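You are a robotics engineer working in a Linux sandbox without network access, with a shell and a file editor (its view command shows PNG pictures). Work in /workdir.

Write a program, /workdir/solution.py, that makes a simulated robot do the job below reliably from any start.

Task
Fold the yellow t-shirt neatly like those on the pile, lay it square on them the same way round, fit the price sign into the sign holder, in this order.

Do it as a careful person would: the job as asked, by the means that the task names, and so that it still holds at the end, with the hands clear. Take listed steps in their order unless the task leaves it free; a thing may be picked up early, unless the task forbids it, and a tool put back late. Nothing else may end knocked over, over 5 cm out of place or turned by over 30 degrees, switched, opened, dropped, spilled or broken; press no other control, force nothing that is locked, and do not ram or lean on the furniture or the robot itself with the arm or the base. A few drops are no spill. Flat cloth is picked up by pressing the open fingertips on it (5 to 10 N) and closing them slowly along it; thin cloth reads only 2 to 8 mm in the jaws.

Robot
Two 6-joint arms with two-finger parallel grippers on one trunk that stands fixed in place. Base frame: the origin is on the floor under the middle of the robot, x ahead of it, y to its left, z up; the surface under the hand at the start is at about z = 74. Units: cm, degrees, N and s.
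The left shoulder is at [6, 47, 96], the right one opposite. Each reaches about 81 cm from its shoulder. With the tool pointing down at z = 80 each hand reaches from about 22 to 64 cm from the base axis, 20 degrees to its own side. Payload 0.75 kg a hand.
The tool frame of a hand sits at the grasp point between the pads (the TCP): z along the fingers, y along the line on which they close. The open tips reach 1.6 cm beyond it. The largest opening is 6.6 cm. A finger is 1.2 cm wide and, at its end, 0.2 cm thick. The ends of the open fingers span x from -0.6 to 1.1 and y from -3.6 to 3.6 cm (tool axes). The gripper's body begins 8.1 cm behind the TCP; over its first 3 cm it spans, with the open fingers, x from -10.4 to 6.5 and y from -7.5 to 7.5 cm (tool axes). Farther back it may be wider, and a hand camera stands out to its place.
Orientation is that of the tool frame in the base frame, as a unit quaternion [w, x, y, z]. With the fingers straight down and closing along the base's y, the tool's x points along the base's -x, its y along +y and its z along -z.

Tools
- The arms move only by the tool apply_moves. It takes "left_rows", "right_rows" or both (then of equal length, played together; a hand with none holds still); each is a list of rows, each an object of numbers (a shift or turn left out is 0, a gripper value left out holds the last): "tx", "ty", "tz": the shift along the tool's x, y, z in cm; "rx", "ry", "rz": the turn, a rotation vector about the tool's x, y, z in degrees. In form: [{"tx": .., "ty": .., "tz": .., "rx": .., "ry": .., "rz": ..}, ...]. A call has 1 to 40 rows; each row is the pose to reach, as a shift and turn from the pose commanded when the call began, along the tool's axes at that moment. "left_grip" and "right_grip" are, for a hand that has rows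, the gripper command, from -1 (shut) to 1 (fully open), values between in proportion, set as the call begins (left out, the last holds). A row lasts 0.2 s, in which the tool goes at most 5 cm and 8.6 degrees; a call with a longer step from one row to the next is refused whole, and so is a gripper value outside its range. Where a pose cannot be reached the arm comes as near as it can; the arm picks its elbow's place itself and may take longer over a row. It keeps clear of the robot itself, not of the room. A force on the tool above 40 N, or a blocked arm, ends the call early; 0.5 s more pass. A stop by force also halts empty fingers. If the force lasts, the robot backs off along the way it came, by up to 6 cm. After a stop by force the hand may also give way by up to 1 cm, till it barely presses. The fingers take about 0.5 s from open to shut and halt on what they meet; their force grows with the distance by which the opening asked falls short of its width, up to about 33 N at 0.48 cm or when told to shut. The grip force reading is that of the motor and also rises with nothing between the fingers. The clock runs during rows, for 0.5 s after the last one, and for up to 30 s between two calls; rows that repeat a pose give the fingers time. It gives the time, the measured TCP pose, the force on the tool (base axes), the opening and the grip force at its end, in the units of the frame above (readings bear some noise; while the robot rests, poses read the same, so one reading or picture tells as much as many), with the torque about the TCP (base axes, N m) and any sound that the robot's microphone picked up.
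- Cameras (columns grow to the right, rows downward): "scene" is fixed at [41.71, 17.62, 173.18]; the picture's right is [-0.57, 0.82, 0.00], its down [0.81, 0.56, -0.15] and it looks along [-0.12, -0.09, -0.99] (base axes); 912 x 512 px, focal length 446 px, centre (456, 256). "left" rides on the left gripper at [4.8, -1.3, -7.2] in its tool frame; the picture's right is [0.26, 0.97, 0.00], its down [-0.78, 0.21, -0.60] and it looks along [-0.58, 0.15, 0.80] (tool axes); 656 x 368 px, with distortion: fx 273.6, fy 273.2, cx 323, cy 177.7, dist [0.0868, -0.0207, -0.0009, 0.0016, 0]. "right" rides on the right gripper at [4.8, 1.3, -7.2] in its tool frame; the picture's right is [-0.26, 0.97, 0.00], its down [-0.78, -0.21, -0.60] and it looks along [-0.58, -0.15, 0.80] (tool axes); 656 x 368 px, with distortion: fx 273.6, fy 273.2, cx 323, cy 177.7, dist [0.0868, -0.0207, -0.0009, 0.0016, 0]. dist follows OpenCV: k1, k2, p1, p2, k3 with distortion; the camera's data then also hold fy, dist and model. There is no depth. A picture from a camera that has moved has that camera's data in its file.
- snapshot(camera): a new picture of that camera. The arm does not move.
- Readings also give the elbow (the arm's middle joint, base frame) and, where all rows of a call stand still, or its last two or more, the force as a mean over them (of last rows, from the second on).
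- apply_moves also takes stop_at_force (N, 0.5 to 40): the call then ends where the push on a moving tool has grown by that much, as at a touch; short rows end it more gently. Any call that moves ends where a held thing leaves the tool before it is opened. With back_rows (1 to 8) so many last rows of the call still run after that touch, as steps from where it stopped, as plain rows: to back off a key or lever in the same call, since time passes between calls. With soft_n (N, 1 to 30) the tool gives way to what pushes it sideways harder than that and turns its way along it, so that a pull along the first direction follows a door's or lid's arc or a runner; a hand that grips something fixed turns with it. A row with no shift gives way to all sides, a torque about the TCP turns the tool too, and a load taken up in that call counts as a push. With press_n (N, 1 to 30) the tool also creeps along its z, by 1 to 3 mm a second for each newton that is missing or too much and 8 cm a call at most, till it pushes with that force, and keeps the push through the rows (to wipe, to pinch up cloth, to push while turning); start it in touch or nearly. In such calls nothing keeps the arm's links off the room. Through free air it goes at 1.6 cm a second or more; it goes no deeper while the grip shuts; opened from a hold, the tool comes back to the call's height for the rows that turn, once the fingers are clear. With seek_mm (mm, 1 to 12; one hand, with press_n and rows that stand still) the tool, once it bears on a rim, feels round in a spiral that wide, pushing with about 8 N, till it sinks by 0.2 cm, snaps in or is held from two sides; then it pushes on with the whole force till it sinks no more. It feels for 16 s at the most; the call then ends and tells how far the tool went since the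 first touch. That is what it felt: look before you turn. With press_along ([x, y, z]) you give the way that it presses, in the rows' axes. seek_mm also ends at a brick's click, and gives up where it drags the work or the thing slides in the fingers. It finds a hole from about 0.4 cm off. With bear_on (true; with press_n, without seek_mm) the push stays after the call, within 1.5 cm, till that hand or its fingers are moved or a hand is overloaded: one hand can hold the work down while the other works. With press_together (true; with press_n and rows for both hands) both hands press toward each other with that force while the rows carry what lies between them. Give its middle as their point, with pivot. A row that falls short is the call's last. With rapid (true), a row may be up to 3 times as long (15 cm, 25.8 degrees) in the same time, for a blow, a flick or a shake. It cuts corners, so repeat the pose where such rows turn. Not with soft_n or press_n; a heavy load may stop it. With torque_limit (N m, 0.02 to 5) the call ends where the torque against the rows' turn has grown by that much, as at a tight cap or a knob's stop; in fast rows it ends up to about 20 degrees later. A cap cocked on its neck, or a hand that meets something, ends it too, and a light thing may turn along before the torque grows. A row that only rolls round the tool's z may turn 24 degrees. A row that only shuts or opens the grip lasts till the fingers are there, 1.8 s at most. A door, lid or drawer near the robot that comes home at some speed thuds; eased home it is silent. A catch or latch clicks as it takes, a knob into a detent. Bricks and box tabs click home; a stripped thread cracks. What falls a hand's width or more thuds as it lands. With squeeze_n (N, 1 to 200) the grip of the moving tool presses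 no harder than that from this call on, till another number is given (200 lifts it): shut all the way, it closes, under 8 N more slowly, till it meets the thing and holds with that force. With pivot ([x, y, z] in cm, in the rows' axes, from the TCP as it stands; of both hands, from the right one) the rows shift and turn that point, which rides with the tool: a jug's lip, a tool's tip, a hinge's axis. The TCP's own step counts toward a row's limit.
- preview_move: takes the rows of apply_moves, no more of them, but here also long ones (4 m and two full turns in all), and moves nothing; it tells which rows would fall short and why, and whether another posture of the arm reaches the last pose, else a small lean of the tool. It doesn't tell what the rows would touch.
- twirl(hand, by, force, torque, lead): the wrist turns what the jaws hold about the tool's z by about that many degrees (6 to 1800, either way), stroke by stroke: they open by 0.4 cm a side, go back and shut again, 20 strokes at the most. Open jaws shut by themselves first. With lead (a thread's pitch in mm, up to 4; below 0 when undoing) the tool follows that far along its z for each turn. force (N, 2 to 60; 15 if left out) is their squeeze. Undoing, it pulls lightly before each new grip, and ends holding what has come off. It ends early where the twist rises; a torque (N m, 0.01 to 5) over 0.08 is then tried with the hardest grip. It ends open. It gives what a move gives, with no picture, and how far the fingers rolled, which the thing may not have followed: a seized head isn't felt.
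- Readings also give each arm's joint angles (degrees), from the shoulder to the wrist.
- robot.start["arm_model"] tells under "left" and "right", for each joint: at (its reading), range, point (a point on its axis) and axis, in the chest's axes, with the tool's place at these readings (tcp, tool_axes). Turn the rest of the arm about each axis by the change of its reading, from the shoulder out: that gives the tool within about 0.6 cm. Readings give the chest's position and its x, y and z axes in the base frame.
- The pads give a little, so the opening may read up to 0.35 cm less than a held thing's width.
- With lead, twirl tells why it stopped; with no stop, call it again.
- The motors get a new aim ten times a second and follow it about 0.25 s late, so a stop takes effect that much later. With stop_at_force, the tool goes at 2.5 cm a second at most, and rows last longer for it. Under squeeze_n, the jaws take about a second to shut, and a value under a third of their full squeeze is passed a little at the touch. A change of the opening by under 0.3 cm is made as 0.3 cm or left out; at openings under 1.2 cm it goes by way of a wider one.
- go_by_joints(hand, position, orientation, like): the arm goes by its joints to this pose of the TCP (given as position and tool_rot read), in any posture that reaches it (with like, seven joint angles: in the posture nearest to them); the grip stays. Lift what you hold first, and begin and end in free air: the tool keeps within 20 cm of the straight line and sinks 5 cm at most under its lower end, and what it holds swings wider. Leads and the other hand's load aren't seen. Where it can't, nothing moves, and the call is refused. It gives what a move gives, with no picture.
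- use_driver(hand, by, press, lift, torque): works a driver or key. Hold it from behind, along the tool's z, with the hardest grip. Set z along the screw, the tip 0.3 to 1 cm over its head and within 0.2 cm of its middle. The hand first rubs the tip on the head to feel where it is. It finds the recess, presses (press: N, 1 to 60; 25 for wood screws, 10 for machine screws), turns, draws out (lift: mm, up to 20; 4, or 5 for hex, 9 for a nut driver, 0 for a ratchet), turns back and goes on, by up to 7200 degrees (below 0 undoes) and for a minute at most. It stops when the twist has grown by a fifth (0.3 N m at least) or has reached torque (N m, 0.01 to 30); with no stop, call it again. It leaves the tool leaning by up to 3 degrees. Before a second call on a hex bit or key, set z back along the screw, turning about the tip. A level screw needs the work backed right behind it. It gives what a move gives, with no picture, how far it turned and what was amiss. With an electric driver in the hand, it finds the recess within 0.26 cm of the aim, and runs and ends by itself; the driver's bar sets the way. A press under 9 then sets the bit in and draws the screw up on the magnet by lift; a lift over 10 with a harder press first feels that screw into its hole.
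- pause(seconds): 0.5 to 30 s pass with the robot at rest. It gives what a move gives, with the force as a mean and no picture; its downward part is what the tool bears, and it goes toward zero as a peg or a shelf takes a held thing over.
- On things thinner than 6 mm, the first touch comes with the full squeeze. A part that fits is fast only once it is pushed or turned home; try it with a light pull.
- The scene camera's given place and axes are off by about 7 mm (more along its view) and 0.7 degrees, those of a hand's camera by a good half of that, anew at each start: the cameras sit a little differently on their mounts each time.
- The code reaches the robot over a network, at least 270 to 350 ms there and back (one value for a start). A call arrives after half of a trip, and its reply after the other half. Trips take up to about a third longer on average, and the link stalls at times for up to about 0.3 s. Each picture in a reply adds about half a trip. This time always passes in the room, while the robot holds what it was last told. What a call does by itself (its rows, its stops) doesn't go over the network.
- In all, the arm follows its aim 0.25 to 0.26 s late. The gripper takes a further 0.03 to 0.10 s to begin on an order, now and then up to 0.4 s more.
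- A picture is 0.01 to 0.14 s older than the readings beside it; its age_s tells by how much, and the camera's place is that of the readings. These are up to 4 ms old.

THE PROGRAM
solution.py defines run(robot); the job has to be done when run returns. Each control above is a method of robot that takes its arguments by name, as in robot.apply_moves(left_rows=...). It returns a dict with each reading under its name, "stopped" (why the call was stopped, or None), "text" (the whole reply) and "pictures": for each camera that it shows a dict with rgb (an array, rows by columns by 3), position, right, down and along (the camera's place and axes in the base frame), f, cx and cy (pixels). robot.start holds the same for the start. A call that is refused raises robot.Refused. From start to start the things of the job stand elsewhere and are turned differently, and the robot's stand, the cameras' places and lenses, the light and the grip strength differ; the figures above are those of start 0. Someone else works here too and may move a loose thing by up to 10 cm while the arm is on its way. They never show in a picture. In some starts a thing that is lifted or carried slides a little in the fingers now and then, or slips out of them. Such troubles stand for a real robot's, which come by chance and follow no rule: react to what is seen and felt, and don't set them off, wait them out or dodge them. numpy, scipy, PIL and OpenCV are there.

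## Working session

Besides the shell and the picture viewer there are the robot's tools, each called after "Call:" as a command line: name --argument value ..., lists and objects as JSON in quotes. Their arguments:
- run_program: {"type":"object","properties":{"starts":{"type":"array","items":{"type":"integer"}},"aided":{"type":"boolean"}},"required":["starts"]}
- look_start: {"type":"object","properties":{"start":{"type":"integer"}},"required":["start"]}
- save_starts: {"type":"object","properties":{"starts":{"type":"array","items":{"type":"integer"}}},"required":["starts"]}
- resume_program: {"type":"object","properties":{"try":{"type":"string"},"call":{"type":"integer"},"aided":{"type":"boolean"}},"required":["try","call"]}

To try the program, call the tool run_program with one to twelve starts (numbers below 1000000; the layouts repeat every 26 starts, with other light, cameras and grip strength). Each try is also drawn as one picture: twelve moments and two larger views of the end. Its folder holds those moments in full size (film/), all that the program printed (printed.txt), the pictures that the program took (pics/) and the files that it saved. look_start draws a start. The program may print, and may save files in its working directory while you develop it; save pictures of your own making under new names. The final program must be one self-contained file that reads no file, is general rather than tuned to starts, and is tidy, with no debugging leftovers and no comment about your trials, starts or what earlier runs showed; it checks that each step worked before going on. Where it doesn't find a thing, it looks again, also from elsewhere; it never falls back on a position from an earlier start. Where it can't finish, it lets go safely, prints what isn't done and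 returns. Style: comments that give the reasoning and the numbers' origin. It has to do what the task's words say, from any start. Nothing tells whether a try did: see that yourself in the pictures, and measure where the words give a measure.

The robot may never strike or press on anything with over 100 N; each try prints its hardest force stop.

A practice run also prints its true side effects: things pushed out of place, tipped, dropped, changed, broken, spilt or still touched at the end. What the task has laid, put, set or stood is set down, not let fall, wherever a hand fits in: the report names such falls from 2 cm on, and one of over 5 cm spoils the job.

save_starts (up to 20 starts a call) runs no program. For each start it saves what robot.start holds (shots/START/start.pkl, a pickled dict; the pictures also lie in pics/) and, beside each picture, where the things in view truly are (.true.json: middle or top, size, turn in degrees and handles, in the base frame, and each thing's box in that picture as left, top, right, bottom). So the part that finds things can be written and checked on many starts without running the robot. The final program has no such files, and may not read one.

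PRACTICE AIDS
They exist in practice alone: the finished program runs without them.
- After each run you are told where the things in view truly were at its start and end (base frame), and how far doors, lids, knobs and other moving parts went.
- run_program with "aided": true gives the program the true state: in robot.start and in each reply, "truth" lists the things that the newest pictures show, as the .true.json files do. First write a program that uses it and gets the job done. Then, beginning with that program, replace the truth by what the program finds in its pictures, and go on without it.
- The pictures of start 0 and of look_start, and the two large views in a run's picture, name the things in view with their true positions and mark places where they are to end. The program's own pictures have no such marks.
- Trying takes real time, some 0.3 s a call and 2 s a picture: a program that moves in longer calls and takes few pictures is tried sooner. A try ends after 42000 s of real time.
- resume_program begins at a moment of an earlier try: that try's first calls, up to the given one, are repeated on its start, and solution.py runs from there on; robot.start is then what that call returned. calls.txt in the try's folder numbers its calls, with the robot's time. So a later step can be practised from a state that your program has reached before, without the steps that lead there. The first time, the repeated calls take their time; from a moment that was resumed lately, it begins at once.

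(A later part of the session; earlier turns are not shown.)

Call:
run_program --starts '[53,55,77,70,73,65,54,61,64,66,68,71]' --aided true

```text
start 53: the program ran to its end; ended at 388 s after 207 calls; force stops 0; side effects: none; picture: runs/035_start53/film.png
truly, at the start (base frame, cm): yellow t-shirt middle [54.6, 22.5, 77.2], its own corners (two of the hem, then the upper outer ends) [[46.5, 24.6, 74.2], [53.6, 23.4, 74.2], [54.7, 11.1, 74.1], [52.4, 31.6, 74.1]], the middle of its top edge [60.6, 17.1, 74.5], 19% lying open; price sign middle [40.5, -13.0, 76.5], turned -100.0 degrees; sign holder top [38.5, -4.0, 74.6], turned -90.0 degrees; folded yellow t-shirt middle [57.2, -1.8, 77.1], turned -76.0 degrees; folded yellow t-shirt middle [57.1, -0.9, 75.0], turned -78.0 degrees; lacquer tin middle [46.0, -31.0, 77.1], turned 0.0 degrees; lacquer tin middle [47.0, -41.0, 77.1], turned 0.0 degrees
truly, at the end (base frame, cm): yellow t-shirt middle [57.0, -3.2, 79.5], its own corners (two of the hem, then the upper outer ends) [[67.5, 1.9, 75.3], [61.6, -0.1, 78.8], [55.8, -1.6, 79.0], [54.4, -5.9, 78.2]], the middle of its top edge [67.2, -2.0, 80.5], 27% lying open; price sign middle [38.4, -4.1, 77.1], turned -90.0 degrees; sign holder top [38.5, -4.0, 74.6], turned -90.0 degrees; lacquer tin middle [45.5, -51.0, 77.1], turned 0.0 degrees; striped napkin middle [50.9, 66.3, 76.5], its own corners [[43.0, 67.8, 74.1], [47.0, 60.0, 74.2], [46.5, 57.3, 74.1], [61.0, 70.6, 75.0]], 19% lying open; lacquer tin middle [47.0, -41.0, 77.1], turned 0.0 degrees
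Done: the t-shirt lies folded on the pile, and the price sign is in its holder.

start 55: the program ran to its end; ended at 380 s after 198 calls; force stops 0; side effects: none; picture: runs/035_start55/film.png
truly, at the start (base frame, cm): yellow t-shirt middle [61.9, 24.0, 77.2], its own corners (two of the hem, then the upper outer ends) [[53.6, 24.7, 74.2], [60.8, 24.7, 74.2], [63.8, 12.8, 74.1], [58.3, 32.6, 74.1]], the middle of its top edge [68.7, 19.6, 74.5], 19% lying open; price sign middle [35.1, -24.3, 76.5], turned -67.0 degrees; sign holder top [38.5, -14.0, 74.6], turned -90.0 degrees; folded yellow t-shirt middle [55.4, -16.3, 77.1], turned -72.0 degrees; folded yellow t-shirt middle [55.2, -15.6, 75.0], turned -75.0 degrees; lacquer tin middle [46.0, -41.0, 77.1], turned 0.0 degrees
truly, at the end (base frame, cm): yellow t-shirt middle [53.7, -15.4, 79.7], its own corners (two of the hem, then the upper outer ends) [[61.9, -16.2, 78.3], [64.7, -20.0, 78.3], [52.4, -11.9, 79.1], [55.4, -16.0, 78.4]], the middle of its top edge [64.3, -14.9, 78.9], 25% lying open; price sign middle [38.4, -14.1, 77.1], turned -90.0 degrees; sign holder top [38.5, -14.0, 74.6], turned -90.0 degrees; lacquer tin middle [45.5, -61.0, 77.1], turned 0.0 degrees; lacquer tin middle [47.0, -51.0, 77.1], turned 0.0 degrees; lacquer tin middle [46.0, -41.0, 77.1], turned 0.0 degrees
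Done: the t-shirt lies folded on the pile, and the price sign is in its holder.

start 77: the program ran to its end; ended at 472 s after 246 calls; force stops 0; side effects: none; picture: runs/035_start77/film.png
truly, at the start (base frame, cm): yellow t-shirt middle [57.1, 24.5, 77.2], its own corners (two of the hem, then the upper outer ends) [[48.9, 25.7, 74.2], [56.0, 25.3, 74.2], [58.5, 13.2, 74.1], [54.0, 33.3, 74.1]], the middle of its top edge [63.7, 19.8, 74.5], 19% lying open; price sign middle [46.6, -17.8, 76.5], turned -70.0 degrees; sign holder top [43.5, -4.0, 74.6], turned -90.0 degrees; lacquer tin middle [51.0, -31.0, 77.1], turned 0.0 degrees; folded yellow t-shirt middle [64.4, -1.7, 77.1], turned -67.0 degrees; folded yellow t-shirt middle [64.1, -1.5, 75.0], turned -70.0 degrees; lacquer tin middle [52.0, -41.0, 77.1], turned 0.0 degrees
truly, at the end (base frame, cm): yellow t-shirt middle [61.1, 0.1, 79.4], its own corners (two of the hem, then the upper outer ends) [[69.6, 4.6, 78.3], [72.7, -5.5, 78.3], [65.1, 0.8, 78.3], [58.2, -1.0, 79.0]], the middle of its top edge [71.7, 1.8, 78.9], 29% lying open; price sign middle [43.5, -4.1, 77.1], turned -92.0 degrees; sign holder top [43.5, -4.0, 74.6], turned -90.0 degrees; lacquer tin middle [50.5, -51.0, 77.1], turned 0.0 degrees; striped napkin middle [55.9, 66.3, 76.5], its own corners [[48.1, 67.8, 74.1], [52.1, 60.0, 74.2], [51.5, 57.2, 74.1], [66.1, 70.6, 75.0]], 19% lying open; lacquer tin middle [52.0, -41.0, 77.1], turned 0.0 degrees
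Done: the t-shirt lies folded on the pile, and the price sign is in its holder.

start 70: the program ran to its end; ended at 482 s after 254 calls; force stops 0; side effects: none; picture: runs/035_start70/film.png
truly, at the start (base frame, cm): yellow t-shirt middle [56.0, 39.6, 77.2], its own corners (two of the hem, then the upper outer ends) [[47.8, 38.0, 74.2], [54.7, 40.0, 74.2], [61.0, 29.4, 74.1], [50.0, 46.9, 74.1]], the middle of its top edge [63.8, 37.4, 74.5], 19% lying open; price sign middle [50.3, -12.2, 76.5], turned -67.0 degrees; sign holder top [43.5, 1.0, 74.6], turned -90.0 degrees; lacquer tin middle [51.0, -26.0, 77.1], turned 0.0 degrees; lacquer tin middle [52.0, -36.0, 77.1], turned 0.0 degrees; folded yellow t-shirt middle [65.9, 6.9, 77.1], turned -109.0 degrees; folded yellow t-shirt middle [65.7, 7.5, 75.0], turned -112.0 degrees
truly, at the end (base frame, cm): yellow t-shirt middle [65.0, 5.9, 79.6], its own corners (two of the hem, then the upper outer ends) [[75.5, 5.0, 78.3], [74.7, 0.3, 78.3], [65.8, 9.7, 79.2], [65.5, 4.7, 78.2]], the middle of its top edge [74.7, 3.7, 79.4], 25% lying open; price sign middle [43.4, 0.9, 77.1], turned -90.0 degrees; sign holder top [43.5, 1.0, 74.6], turned -90.0 degrees; lacquer tin middle [50.5, -46.0, 77.1], turned 0.0 degrees; striped napkin middle [55.9, 71.3, 76.5], its own corners [[48.0, 72.8, 74.1], [52.0, 65.0, 74.2], [51.5, 62.3, 74.1], [66.0, 75.6, 75.0]], 19% lying open
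Done: the t-shirt lies folded on the pile, and the price sign is in its holder.

start 73: the program ran to its end; ended at 398 s after 215 calls; force stops 0; side effects: none; picture: runs/035_start73/film.png
truly, at the start (base frame, cm): yellow t-shirt middle [55.0, 35.1, 77.2], its own corners (two of the hem, then the upper outer ends) [[46.8, 33.4, 74.2], [53.7, 35.5, 74.2], [60.1, 25.0, 74.1], [49.0, 42.3, 74.1]], the middle of its top edge [62.8, 32.9, 74.5], 19% lying open; price sign middle [38.9, -13.5, 76.5], turned -66.0 degrees; sign holder top [38.5, -4.0, 74.6], turned -90.0 degrees; folded yellow t-shirt middle [57.0, -1.8, 77.1], turned -102.0 degrees; folded yellow t-shirt middle [56.9, -1.8, 75.0], turned -105.0 degrees; lacquer tin middle [46.0, -31.0, 77.1], turned 0.0 degrees; lacquer tin middle [47.0, -41.0, 77.1], turned 0.0 degrees
truly, at the end (base frame, cm): yellow t-shirt middle [55.0, 0.1, 79.6], its own corners (two of the hem, then the upper outer ends) [[61.5, -1.2, 78.3], [63.3, -5.7, 79.4], [59.6, 3.4, 80.0], [55.8, -1.1, 78.3]], the middle of its top edge [65.9, -1.4, 78.5], 25% lying open; price sign middle [38.4, -4.2, 77.1], turned -90.0 degrees; sign holder top [38.5, -4.0, 74.6], turned -90.0 degrees; lacquer tin middle [45.5, -51.0, 77.1], turned 0.0 degrees; lacquer tin middle [47.0, -41.0, 77.1], turned 0.0 degrees
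Done: the t-shirt lies folded on the pile, and the price sign is in its holder.

start 65: the program ran to its end; ended at 418 s after 220 calls; force stops 0; side effects: none; picture: runs/035_start65/film.png
truly, at the start (base frame, cm): yellow t-shirt middle [61.2, 29.7, 77.2], its own corners (two of the hem, then the upper outer ends) [[52.8, 30.2, 74.2], [60.0, 30.4, 74.2], [63.5, 18.6, 74.1], [57.3, 38.2, 74.1]], the middle of its top edge [68.2, 25.6, 74.5], 19% lying open; price sign middle [45.5, -14.4, 76.5], turned -102.0 degrees; sign holder top [38.5, -4.0, 74.6], turned -90.0 degrees; lacquer tin middle [46.0, -31.0, 77.1], turned 0.0 degrees; folded yellow t-shirt middle [59.1, 3.4, 77.1], turned -116.0 degrees; folded yellow t-shirt middle [59.0, 4.3, 75.0], turned -119.0 degrees; lacquer tin middle [47.0, -41.0, 77.1], turned 0.0 degrees
truly, at the end (base frame, cm): yellow t-shirt middle [57.1, 1.4, 79.8], its own corners (two of the hem, then the upper outer ends) [[64.6, -1.9, 78.3], [66.5, -5.4, 78.3], [59.0, 5.2, 80.0], [59.4, -0.3, 78.2]], the middle of its top edge [66.9, -1.8, 78.8], 24% lying open; price sign middle [38.4, -4.1, 77.1], turned -91.0 degrees; sign holder top [38.5, -4.0, 74.6], turned -90.0 degrees; lacquer tin middle [45.5, -51.0, 77.1], turned 0.0 degrees; striped napkin middle [50.9, 66.3, 76.5], its own corners [[43.0, 67.8, 74.1], [47.0, 60.0, 74.2], [46.5, 57.3, 74.1], [61.0, 70.6, 75.0]], 19% lying open; lacquer tin middle [47.0, -41.0, 77.1], turned 0.0 degrees
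Done: the t-shirt lies folded on the pile, and the price sign is in its holder.

start 54: the program ran to its end; ended at 249 s after 129 calls; force stops 2, the hardest at 40 N; side effects: none; picture: runs/035_start54/film.png
truly, at the start (base frame, cm): yellow t-shirt middle [53.9, 14.6, 77.2], its own corners (two of the hem, then the upper outer ends) [[45.9, 12.1, 74.2], [52.5, 14.8, 74.2], [60.0, 5.0, 74.1], [47.2, 21.2, 74.1]], the middle of its top edge [61.9, 13.2, 74.5], 19% lying open; price sign middle [37.7, -30.6, 76.5], turned -76.0 degrees; sign holder top [33.5, -19.0, 74.6], turned -90.0 degrees; folded yellow t-shirt middle [55.7, -19.7, 77.1], turned -88.0 degrees; folded yellow t-shirt middle [55.5, -19.3, 75.0], turned -91.0 degrees; lacquer tin middle [41.0, -46.0, 77.1], turned 0.0 degrees; lacquer tin middle [42.0, -56.0, 77.1], turned 0.0 degrees
truly, at the end (base frame, cm): yellow t-shirt middle [40.2, 25.3, 75.9], its own corners (two of the hem, then the upper outer ends) [[37.9, 39.6, 74.2], [45.1, 20.5, 74.6], [40.4, 12.0, 76.2], [36.1, 34.5, 75.0]], the middle of its top edge [40.0, 24.9, 75.0], 24% lying open; price sign middle [33.4, -19.1, 77.1], turned -90.0 degrees; sign holder top [33.5, -19.0, 74.6], turned -90.0 degrees; lacquer tin middle [40.5, -66.0, 77.1], turned 0.0 degrees; lacquer tin middle [42.0, -56.0, 77.1], turned 0.0 degrees; lacquer tin middle [41.0, -46.0, 77.1], turned 0.0 degrees; striped napkin middle [45.9, 51.3, 76.5], its own corners [[38.0, 52.8, 74.1], [42.0, 45.0, 74.2], [41.5, 42.3, 74.1], [56.0, 55.6, 75.0]], 19% lying open
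Not done: folding the t-shirt onto the pile; the arms do not get through with the shirt.

start 61: the program ran to its end; ended at 346 s after 183 calls; force stops 0; side effects: none; picture: runs/035_start61/film.png
truly, at the start (base frame, cm): yellow t-shirt middle [61.3, 32.9, 77.2], its own corners (two of the hem, then the upper outer ends) [[53.1, 31.5, 74.2], [60.0, 33.3, 74.2], [66.1, 22.6, 74.1], [55.5, 40.3, 74.1]], the middle of its top edge [69.1, 30.4, 74.5], 19% lying open; price sign middle [34.7, -17.1, 76.5], turned -94.0 degrees; sign holder top [38.5, -4.0, 74.6], turned -90.0 degrees; lacquer tin middle [46.0, -31.0, 77.1], turned 0.0 degrees; folded yellow t-shirt middle [59.8, -8.0, 77.1], turned -82.0 degrees; folded yellow t-shirt middle [59.8, -7.2, 75.0], turned -85.0 degrees; lacquer tin middle [47.0, -41.0, 77.1], turned 0.0 degrees
truly, at the end (base frame, cm): yellow t-shirt middle [58.3, -6.3, 79.6], its own corners (two of the hem, then the upper outer ends) [[67.3, -1.6, 78.3], [69.8, -12.6, 78.2], [60.8, -4.7, 79.4], [57.4, -7.8, 78.9]], the middle of its top edge [68.4, -4.2, 79.8], 28% lying open; price sign middle [38.5, -4.2, 77.1], turned -91.0 degrees; sign holder top [38.5, -4.0, 74.6], turned -90.0 degrees; lacquer tin middle [45.5, -51.0, 77.1], turned 0.0 degrees; striped napkin middle [50.9, 66.3, 76.5], its own corners [[43.1, 67.8, 74.1], [47.1, 60.0, 74.2], [46.5, 57.2, 74.1], [61.1, 70.6, 75.0]], 19% lying open; lacquer tin middle [47.0, -41.0, 77.1], turned 0.0 degrees
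Done: the t-shirt lies folded on the pile, and the price sign is in its holder.

start 64: the program ran to its end; ended at 402 s after 217 calls; force stops 0; side effects: none; picture: runs/035_start64/film.png
truly, at the start (base frame, cm): yellow t-shirt middle [57.2, 28.2, 77.2], its own corners (two of the hem, then the upper outer ends) [[49.0, 27.2, 74.2], [56.0, 28.6, 74.2], [61.5, 17.6, 74.1], [51.9, 35.9, 74.1]], the middle of its top edge [64.8, 25.3, 74.5], 19% lying open; price sign middle [41.8, -19.0, 76.5], turned -71.0 degrees; sign holder top [33.5, -9.0, 74.6], turned -90.0 degrees; lacquer tin middle [41.0, -36.0, 77.1], turned 0.0 degrees
truly, at the end (base frame, cm): yellow t-shirt middle [62.1, -4.1, 79.5], its own corners (two of the hem, then the upper outer ends) [[70.8, 1.0, 78.3], [72.5, -8.0, 78.4], [65.1, -2.1, 78.6], [60.2, -4.6, 78.5]], the middle of its top edge [71.1, 0.9, 79.3], 29% lying open; price sign middle [33.4, -9.2, 77.1], turned -90.0 degrees; lacquer tin middle [40.5, -56.0, 77.1], turned 0.0 degrees; lacquer tin middle [42.0, -46.0, 77.1], turned 0.0 degrees; lacquer tin middle [41.0, -36.0, 77.1], turned 0.0 degrees
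Done: the t-shirt lies folded on the pile, and the price sign is in its holder.

start 66: the program ran to its end; ended at 366 s after 197 calls; force stops 0; side effects: none; picture: runs/035_start66/film.png
truly, at the start (base frame, cm): yellow t-shirt middle [52.5, 30.0, 77.2], its own corners (two of the hem, then the upper outer ends) [[44.4, 31.9, 74.2], [51.4, 30.9, 74.2], [53.0, 18.7, 74.1], [50.0, 39.1, 74.1]], the middle of its top edge [58.7, 24.8, 74.5], 19% lying open; price sign middle [39.0, -18.4, 76.5], turned -115.0 degrees; sign holder top [38.5, -4.0, 74.6], turned -90.0 degrees; folded yellow t-shirt middle [59.0, -2.6, 77.1], turned -99.0 degrees; folded yellow t-shirt middle [58.8, -2.8, 75.0], turned -101.0 degrees; lacquer tin middle [46.0, -31.0, 77.1], turned 0.0 degrees; lacquer tin middle [47.0, -41.0, 77.1], turned 0.0 degrees
truly, at the end (base frame, cm): yellow t-shirt middle [59.0, -0.8, 79.4], its own corners (two of the hem, then the upper outer ends) [[67.6, 2.6, 78.3], [68.9, -7.0, 79.0], [63.8, 0.3, 78.2], [60.0, -3.2, 78.3]], the middle of its top edge [70.0, -0.9, 79.3], 28% lying open; price sign middle [38.4, -4.2, 77.1], turned -90.0 degrees; sign holder top [38.5, -4.0, 74.6], turned -90.0 degrees; lacquer tin middle [45.5, -51.0, 77.1], turned 0.0 degrees; lacquer tin middle [47.0, -41.0, 77.1], turned 0.0 degrees
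Done: the t-shirt lies folded on the pile, and the price sign is in its holder.

start 68: the program ran to its end; ended at 598 s after 331 calls; force stops 0; side effects: none; picture: runs/035_start68/film.png
truly, at the start (base frame, cm): yellow t-shirt middle [57.1, 33.7, 77.2], its own corners (two of the hem, then the upper outer ends) [[49.6, 30.0, 74.2], [55.8, 33.7, 74.2], [64.6, 25.2, 74.1], [49.5, 39.1, 74.1]], the middle of its top edge [65.2, 33.5, 74.5], 19% lying open; price sign middle [32.4, -7.5, 76.5], turned -120.0 degrees; sign holder top [33.5, 1.0, 74.6], turned -90.0 degrees; folded yellow t-shirt middle [56.0, -2.8, 77.1], turned -91.0 degrees; folded yellow t-shirt middle [55.9, -2.7, 75.0], turned -94.0 degrees; lacquer tin middle [41.0, -26.0, 77.1], turned 0.0 degrees; lacquer tin middle [42.0, -36.0, 77.1], turned 0.0 degrees
truly, at the end (base frame, cm): yellow t-shirt middle [52.4, -3.2, 79.6], its own corners (two of the hem, then the upper outer ends) [[63.0, -0.1, 78.3], [65.4, -7.7, 78.3], [55.6, -1.3, 79.3], [48.6, -3.2, 78.2]], the middle of its top edge [60.4, -1.1, 80.3], 27% lying open; price sign middle [33.4, 1.0, 77.1], turned -90.0 degrees; sign holder top [33.5, 1.0, 74.6], turned -90.0 degrees; lacquer tin middle [40.5, -46.0, 77.1], turned 0.0 degrees; striped napkin middle [45.9, 71.3, 76.5], its own corners [[38.1, 72.8, 74.1], [42.1, 65.0, 74.2], [41.5, 62.2, 74.1], [56.1, 75.6, 75.0]], 19% lying open; lacquer tin middle [42.0, -36.0, 77.1], turned 0.0 degrees
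Done: the t-shirt lies folded on the pile, and the price sign is in its holder.

start 71: the program ran to its end; ended at 349 s after 187 calls; force stops 0; side effects: none; picture: runs/035_start71/film.png
truly, at the start (base frame, cm): yellow t-shirt middle [60.5, 17.1, 77.2], its own corners (two of the hem, then the upper outer ends) [[52.3, 16.2, 74.2], [59.3, 17.6, 74.2], [64.7, 6.5, 74.1], [55.3, 24.9, 74.1]], the middle of its top edge [68.1, 14.2, 74.5], 19% lying open; price sign middle [34.6, -15.6, 76.5], turned -66.0 degrees; sign holder top [38.5, -14.0, 74.6], turned -90.0 degrees; folded yellow t-shirt middle [57.4, -16.0, 77.1], turned -83.0 degrees; folded yellow t-shirt middle [57.5, -15.3, 75.0], turned -86.0 degrees; lacquer tin middle [46.0, -41.0, 77.1], turned 0.0 degrees
truly, at the end (base frame, cm): yellow t-shirt middle [56.0, -13.5, 79.4], its own corners (two of the hem, then the upper outer ends) [[63.4, -11.1, 78.3], [68.4, -15.9, 78.3], [59.2, -11.5, 79.3], [54.0, -16.0, 79.0]], the middle of its top edge [66.6, -12.3, 79.0], 26% lying open; price sign middle [38.6, -14.1, 77.1], turned -90.0 degrees; sign holder top [38.5, -14.0, 74.6], turned -90.0 degrees; lacquer tin middle [45.5, -61.0, 77.1], turned 0.0 degrees; lacquer tin middle [47.0, -51.0, 77.1], turned 0.0 degrees; lacquer tin middle [46.0, -41.0, 77.1], turned 0.0 degrees
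Done: the t-shirt lies folded on the pile, and the price sign is in its holder.
```

```bash
cd /workdir && cp -r src /tmp/src_035 && ls && wc -l src/*.py && cat mk.sh
```

```text
dev
mk.sh
pics
runs
shots
solution.py
src
start0
view
   60 src/dev.py
  114 src/p1.py
  287 src/p2.py
  426 src/p3.py
  233 src/p4.py
  478 src/p5.py
  200 src/p6.py
 1798 total
#!/bin/sh
cd /workdir; cat src/p1.py src/p2.py src/p3.py src/p4.py src/p5.py src/p6.py src/dev.py dev/$1.py > solution.py
```

```bash
cd /workdir && cat src/p1.py src/p2.py
```

```text
"""Fold the yellow t-shirt, lay it on the pile, then fit the price sign into its holder.

Units are cm, degrees and N, in the base frame. A "heading" is an angle about the vertical,
0 being straight ahead.
"""
import copy
from typing import NamedTuple

import cv2
import numpy as np
from scipy import ndimage
from scipy.optimize import least_squares, minimize
from scipy.spatial.transform import Rotation as Rot

TABLE = 74.0
HANDS = ("left", "right")
SHOULDER = {"left": np.array([6.0, 47.0, 96.0]), "right": np.array([6.0, -47.0, 96.0])}
UP = np.array([0.0, 0.0, 1.0])
TIP = 1.6                       # the fingertips' reach beyond the TCP

# Sizes of the things, as measured on them.
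PILE_LONG, PILE_WIDE, PILE_TOP = 22.9, 18.9, 78.2
STACK_TOP = 81.5                # with the folded shirt on it
SIGN_WIDE, SIGN_THICK, SIGN_HIGH = 5.0, 1.2, 5.0
HOLDER_LONG, HOLDER_WIDE, HOLDER_TOP = 8.1, 4.3, 76.0
SLOT_FLOOR = 74.6
MAY_STAY = (3.6, 22.0)          # a pile moved and turned by less is safely within 5 cm and 30 degrees

# The shirt is doubled across first, on the pile. Both long folds then come from one move: it hangs
# from its right crease and is laid on the pile again with a turn of direction at the left crease.
HALF = 22.35                    # from the hem to the pinches that leave the hem level with the shoulders
NECK = 21.8                     # from the cross fold to the neck then
SEAM = 13.8                     # from the middle to the pinches at the side seams
SLEEVE = 22.3                   # from the middle to the pinches at the sleeves' ends
SPREAD_FROM = (-1.0, -2.5)      # the hands' line, about the hem: it lands that much ahead and to the left
CREASE = 7.8                    # from the middle to the long folds, which bulge by 1.7 cm more
NEAR_PINCH, FAR_PINCH = 2.0, 19.7   # from the cross fold to the left and the right hand's pinch
TRAIL = 25.5                    # the doubled shirt is laid over this way, so that it trails flat
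DOUBLED = (-11.2, CREASE - 4.5)  # its fold's middle on the pile: both pinches have the pile under them


class Trouble(Exception):
    """A step did not work; the message says what was seen or felt."""


# ---------------------------------------------------------------- geometry

def vec(*values):
    return np.array(values, float)


def at(point, z):
    """The point moved to height z."""
    return vec(point[0], point[1], z)


def unit(v):
    return v / np.linalg.norm(v)


def way(heading):
    angle = np.radians(heading)
    return np.stack([np.cos(angle), np.sin(angle), 0 * angle], -1)


def heading_of(v):
    return np.degrees(np.arctan2(v[..., 1], v[..., 0]))


def wrap(angle):
    return (angle + 180) % 360 - 180


def nearest_turn(angle, target, period=180):
    """The angle, plus whole periods, that is nearest to the target."""
    return angle + period * round((target - angle) / period)


def ramp(x, zero, one):
    return np.clip((x - zero) / (one - zero), 0, 1)


def combinations(*ranges):
    return np.stack(np.meshgrid(*ranges, indexing="ij"), -1).reshape(-1, len(ranges)).astype(float)


class Place:
    """A point on the table with a heading: the frame in which a flat thing is described."""

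    def __init__(self, origin, heading):
        self.origin, self.heading = at(origin, 0), float(heading)
        self.ahead, self.left = way(heading), way(heading + 90)

    def __call__(self, ahead, left=0.0, z=0.0):
        return self.origin + self.ahead * ahead + self.left * left + UP * z

    def to_base(self, points):
        return self.origin + points @ np.array([self.ahead, self.left, UP])

    def to_own(self, points):
        return (points - self.origin) @ np.array([self.ahead, self.left, UP]).T

    def gap(self, other):
        """How far another place is from this one, and by how much it is turned."""
        return np.linalg.norm(other.origin - self.origin), abs(wrap(other.heading - self.heading))

    def near(self, other, cm, degrees):
        return bool(np.all(np.array(self.gap(other)) <= (cm, degrees)))

    def outside(self, points, long, wide):
        """How far points lie outside a rectangle about the origin; negative within it."""
        own = np.abs(self.to_own(points))
        return np.maximum(own[..., 0] - long / 2, own[..., 1] - wide / 2)


# ---------------------------------------------------------------- arms

UPPER_ARM, FOREARM, HAND = 30.59, 30.0, 20.0      # from the robot's arm model


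def aim(heading, tilt=0.0):
    """The tool pointing down, then tipped toward the heading; its jaws close level, across it."""
    z = way(heading) * np.sin(np.radians(tilt)) - UP * np.cos(np.radians(tilt))
    y = way(heading + 90)
    return Rot.from_matrix(np.stack([np.cross(y, z), y, z], 1))


def bearing(hand, point):
    return heading_of(point - SHOULDER[hand])


def distance(hand, points):
    return np.linalg.norm((points - SHOULDER[hand])[..., :2], axis=-1)


def reach(z, tilt=None):
    """How far from its shoulder a hand gets at height z, with that tilt or else with the best.

    The shoulder's stop leaves the elbow 30.23 out and at z = 100.65 at the lowest.
    """
    if tilt is None:
        return 30.23 + np.sqrt(np.maximum((FOREARM + HAND) ** 2 - (z - 100.65) ** 2, 0))
    t = np.radians(tilt)
    return 30.23 + HAND * np.sin(t) + np.sqrt(np.maximum(FOREARM ** 2 - (z + HAND * np.cos(t) - 100.65) ** 2, 0))


def forearm(hand, point, turn):
    """For a pose of the tool: the reach to spare (cm) and the direction of the forearm."""
    wrist = point - HAND * turn.apply(UP) - SHOULDER[hand]
    out, span = np.hypot(*wrist[:2]), np.linalg.norm(wrist)
    rise = np.arctan2(wrist[2], out)
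    straight = UPPER_ARM + FOREARM
    spare = straight - span if rise > np.radians(8.75) else FOREARM - np.hypot(out - 30.23, wrist[2] - 4.65)
    span = min(span, straight - 0.01)
    rise += np.arccos((UPPER_ARM ** 2 + span ** 2 - FOREARM ** 2) / (2 * UPPER_ARM * span))
    return spare, unit(wrist - UPPER_ARM * (unit(at(wrist, 0)) * np.cos(rise) + UP * np.sin(rise)))


def posture(hand, point, turn):
    """The reach to spare (cm) and the bend of the wrist (degrees, below 0 if bent upward)."""
    spare, direction = forearm(hand, point, turn)
    along = turn.apply(UP)
    bend = np.degrees(np.arccos(np.clip(direction @ along, -1, 1)))
    return spare, np.copysign(bend, np.cross(direction, along) @ way(bearing(hand, point) + 90))


def swung(pose, pivot, axis, angle):
    turn = Rot.from_rotvec(axis * angle, degrees=True)
    return pivot + turn.apply(pose[0] - pivot), turn * pose[1]


def rolled(hand, pose, angle):
    """The pose after a turn of the forearm about its length."""
    return swung(pose, pose[0] - HAND * pose[1].apply(UP), forearm(hand, *pose)[1], angle)


def true_pose(hand, read, errors):
    """Where a tool is that is read at a pose, given the errors (waist, forearm, x, y) of its arm."""
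    point, turn = swung(rolled(hand, read, errors[1]), SHOULDER[hand], UP, errors[0])
    return point + at(errors[2:], 0), turn


def read_pose(hand, true, errors):
    return rolled(hand, swung((true[0] - at(errors[2:], 0), true[1]), SHOULDER[hand], UP, -errors[0]), -errors[1])


def leaned(hand, point, turn, spare=1.2, wish=0.0):
    """The pose, with the tool tipped away from the shoulder enough to reach the point, and on
    to the lean wished for, as long as the wrist stays bent: a straight one may roll the forearm over."""
    axis = way(bearing(hand, point) - 90)
    for lean in np.arange(0, 125, 1.5):
        option = Rot.from_rotvec(axis * lean, degrees=True) * turn
        room, bend = posture(hand, point, option)
        if bend < 15 or (bend < 114 and room >= spare and lean >= wish):     # the wrist's stop is at 126
            break
    return point, option


def radial(hand, point, tilt=0.0, twist=0.0):
    """The easiest pose at a point: the tool in the arm's own plane, twisted about its length."""
    return leaned(hand, point, aim(bearing(hand, point) + twist), wish=tilt)


def carrying(hand, point, tilt=0.0, twist=0.0):
    """A pose for carrying cloth, aimed higher by the sag of the arm: 2 cm when it is stretched."""
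    out = distance(hand, point)
    point = point + UP * 2 * ramp(out, 50, 78)
    point = point - way(bearing(hand, point)) * max(out - reach(point[2]) + 1, 0)
    return radial(hand, point, tilt, np.clip(twist, -110, 110))


def touching(point, heading, tilt):
    """The pose in which both fingertips rest on a surface at that point."""
    turn = aim(heading, tilt)
    return point - TIP * turn.apply(UP) + UP * 0.5 * np.sin(np.radians(tilt)), turn


def level(hand, point, heading, least=0.0):
    """Heading and tilt for fingertips resting at a point, as near as can be to the heading wished
    for or its opposite. Beyond 50 degrees of tilt the hand's camera would touch the surface."""
    outward, options = bearing(hand, point), []
    for heading in np.linspace(nearest_turn(heading, outward), outward, 9):
        for tilt in np.arange(least, 48, 2.5):
            spare, bend = posture(hand, *touching(point, heading, tilt))
            if spare >= 1 and abs(bend) > 12:
                return heading, tilt
            options.append((spare, heading, tilt))
    return max(options)[1:]


def between(hand, a, b, share):
    """A pose on the way from a to b. Lean and twist are blended as seen from the arm's plane,
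    for a nearly straight wrist that has to lean sideways makes the forearm roll over."""
    def parts(point, turn):
        own = Rot.from_euler("z", -bearing(hand, point), degrees=True) * turn * aim(0).inv()
        x, y, z = own.apply(UP)
        lean = vec(-y, x, 0) * np.arccos(np.clip(z, -1, 1)) / max(np.hypot(x, y), 1e-9)
        return lean + UP * (Rot.from_rotvec(lean).inv() * own).as_rotvec()[2]

    point = a[0] + (b[0] - a[0]) * share
    mixed = parts(*a) * (1 - share) + parts(*b) * share
    return point, (Rot.from_euler("z", bearing(hand, point), degrees=True) * Rot.from_rotvec(at(mixed, 0))
                   * Rot.from_rotvec(UP * mixed[2]) * aim(0))


class Arms:
    """Moves the hands through poses (point, rotation) given in the base frame."""

    def __init__(self, robot):
        self.robot, self.reply = robot, robot.start
        self.errors = {hand: np.zeros(4) for hand in HANDS}
        self.aimed = {hand: self.pose(hand) for hand in HANDS}

    def reading(self, hand):
        w, x, y, z = self.reply[hand + "_tool_rot"]
        return np.array(self.reply[hand + "_position"], float), Rot.from_quat([x, y, z, w])

    def pose(self, hand):
        return true_pose(hand, self.reading(hand), self.errors[hand])

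    def told(self, hand, pose):
        return read_pose(hand, pose, self.errors[hand])

    def set_errors(self, hand, errors):
        self.aimed[hand] = true_pose(hand, self.told(hand, self.aimed[hand]), errors)
        self.errors[hand] = errors

    def tip(self, hand):
        point, turn = self.pose(hand)
        return point + TIP * turn.apply(UP)

    def lag(self, hand):
        """Where the hand is, less where it is told to be: the soft joints trail and sag."""
        return self.pose(hand)[0] - self.aimed[hand][0]

    def opening(self, hand):
        return self.reply[hand + "_opening"]

    def play(self, rows, jaws=None, **options):
        """One row for each pose, jaws being openings in cm. True if all rows ran to their end."""
        for first in range(0, len(next(iter(rows.values()))), 40):
            call = {hand + "_grip": float(np.clip(width / 3.3 - 1, -1, 1)) for hand, width in (jaws or {}).items()}
            for hand, poses in rows.items():
                origin, axes = self.told(hand, self.aimed[hand])
                steps = [[*axes.inv().apply(point - origin), *(axes.inv() * turn).as_rotvec(degrees=True)]
                         for point, turn in (self.told(hand, pose) for pose in poses[first:first + 40])]
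                call[hand + "_rows"] = [dict(zip(("tx", "ty", "tz", "rx", "ry", "rz"), np.round(step, 3).tolist()))
                                        for step in steps]
            self.reply = self.robot.apply_moves(**call, **options)
            cut = bool(self.reply["stopped"]) or "out of reach" in self.reply["text"]
            for hand, poses in rows.items():
                self.aimed[hand] = poses[first:first + 40][-1]
            self.note(rows)  #DEV
            for hand in rows:
                if cut or "press_n" in options or "soft_n" in options:
                    self.aimed[hand] = self.pose(hand)
            if cut:
                return False
        return True

    def cut_up(self, routes, step, keep_in_reach):
        rows = {hand: [] for hand in routes}
        last = dict(self.aimed)
        for goals in zip(*routes.values()):
            goals = dict(zip(routes, goals))
            # A row may turn by 8.6 degrees at most.
            count = max(max(np.linalg.norm(point - last[hand][0]) / step,
                            np.degrees((last[hand][1].inv() * turn).magnitude()) / 7.5)
                        for hand, (point, turn) in goals.items())
            count = max(1, int(np.ceil(count - 1e-6)))
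            for hand, goal in goals.items():
                for i in range(1, count):
                    pose = between(hand, last[hand], goal, i / count)
                    short = keep_in_reach and posture(hand, *pose)[0] < 0.8
                    rows[hand].append(leaned(hand, *pose, spare=0.8) if short else pose)
                rows[hand].append(goal)
            last.update(goals)
        return rows

    def move(self, routes, jaws=None, step=4.5, hold=0, **options):
        """Take each hand along its list of poses, in rows of that step, then hold for some rows.

        A call ends at a row that falls short, so the rest is sent again; not so after a collision.
        """
        routes = self.cut_up(routes, step, True)
        for attempt in range(5):
            rows = self.cut_up(routes, step, False)
            if self.play({hand: poses + poses[-1:] * hold for hand, poses in rows.items()}, jaws, **options):
                return True
            misses = sum(np.linalg.norm([point - self.pose(hand)[0] for point, _ in poses], axis=1)
                         for hand, poses in routes.items())
            rest = misses.argmin() + 2
            if self.reply["stopped"] or rest >= len(misses):
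                break
            routes = {hand: poses[rest:] for hand, poses in routes.items()}
            for hand, poses in routes.items():
                if attempt and f"{hand} hand out of reach" in self.reply["text"] and poses[0][0][2] > 87:
                    self.jump(hand, poses[0])
        return False

    def go(self, hand, *poses, jaws=None, **options):
        return self.move({hand: poses}, None if jaws is None else {hand: jaws}, **options)

    def settle(self, hand, pose, tries=3, **options):
        """Go to a pose, then aim past it by as much as the hand trails."""
        self.go(hand, pose, **options)
        for _ in range(tries):
            miss = pose[0] - self.pose(hand)[0]
            if np.linalg.norm(miss) < 0.15:
                break
            self.go(hand, (self.aimed[hand][0] + 0.8 * miss, pose[1]), hold=1)

    def touch_down(self, poses, jaws):
        """Bring the open fingertips from above to where they just touch, at these poses."""
        self.move({hand: [leaned(hand, point + UP * height, turn, 0.6) for height in (7, 2.4)]
                   for hand, (point, turn) in poses.items()}, jaws)
        self.move({hand: [(point - at(self.lag(hand), -0.3), turn)] for hand, (point, turn) in poses.items()}, step=0.8)

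    def lift(self, hands, height, **options):
        return self.move({hand: [leaned(hand, self.aimed[hand][0] + UP * height, self.aimed[hand][1])] for hand in hands}, **options)

    def set_jaws(self, jaws, **options):
        return self.play({hand: [self.aimed[hand]] for hand in jaws}, jaws, **options)

    def pressing(self, hand, force):
        """The options for a call that presses straight down."""
        return {"press_n": force, "press_along": self.aimed[hand][1].inv().apply(-UP).tolist()}

    def press(self, hand, force):
        """Press straight down, till the hand sinks no more."""
        for _ in range(3):
            before = self.pose(hand)[0][2]
            self.play({hand: [self.aimed[hand]] * 5}, **self.pressing(hand, force))
            if before - self.pose(hand)[0][2] < 0.9:
                return

    def jump(self, hand, pose):
        """Go by the joints, elbow up and forearm unrolled; this also frees a locked, straight arm."""
        point, turn = self.told(hand, pose)
        x, y, z, w = turn.as_quat().tolist()
        waist = bearing(hand, pose[0]) * (1 if hand == "right" else -1)
        try:
            self.reply = self.robot.go_by_joints(hand=hand, position=point.tolist(), orientation=[w, x, y, z],
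                                                 like=[float(waist), 0, 0, 90, 0, float(posture(hand, *pose)[1]), 0])
        except self.robot.Refused:
            self.play(self.cut_up({hand: [pose]}, 4.5, True))
            return
        self.aimed[hand] = self.pose(hand) if self.reply["stopped"] else pose
        self.note([hand])  #DEV

    def park(self, hands=HANDS):
        """Lift the hands and swing them out to the sides, out of the scene camera's view."""
        lifts = {hand: [leaned(hand, at(self.aimed[hand][0], max(self.aimed[hand][0][2], 96)), self.aimed[hand][1])]
                 for hand in hands if self.pose(hand)[0][2] < 95}
        if lifts:
            self.move(lifts)
        for hand in hands:
            pose = radial(hand, SHOULDER[hand] + way(30 if hand == "left" else -30) * 30 + UP * 14)
            if np.linalg.norm(self.pose(hand)[0] - pose[0]) > 5:
                self.jump(hand, pose)
```

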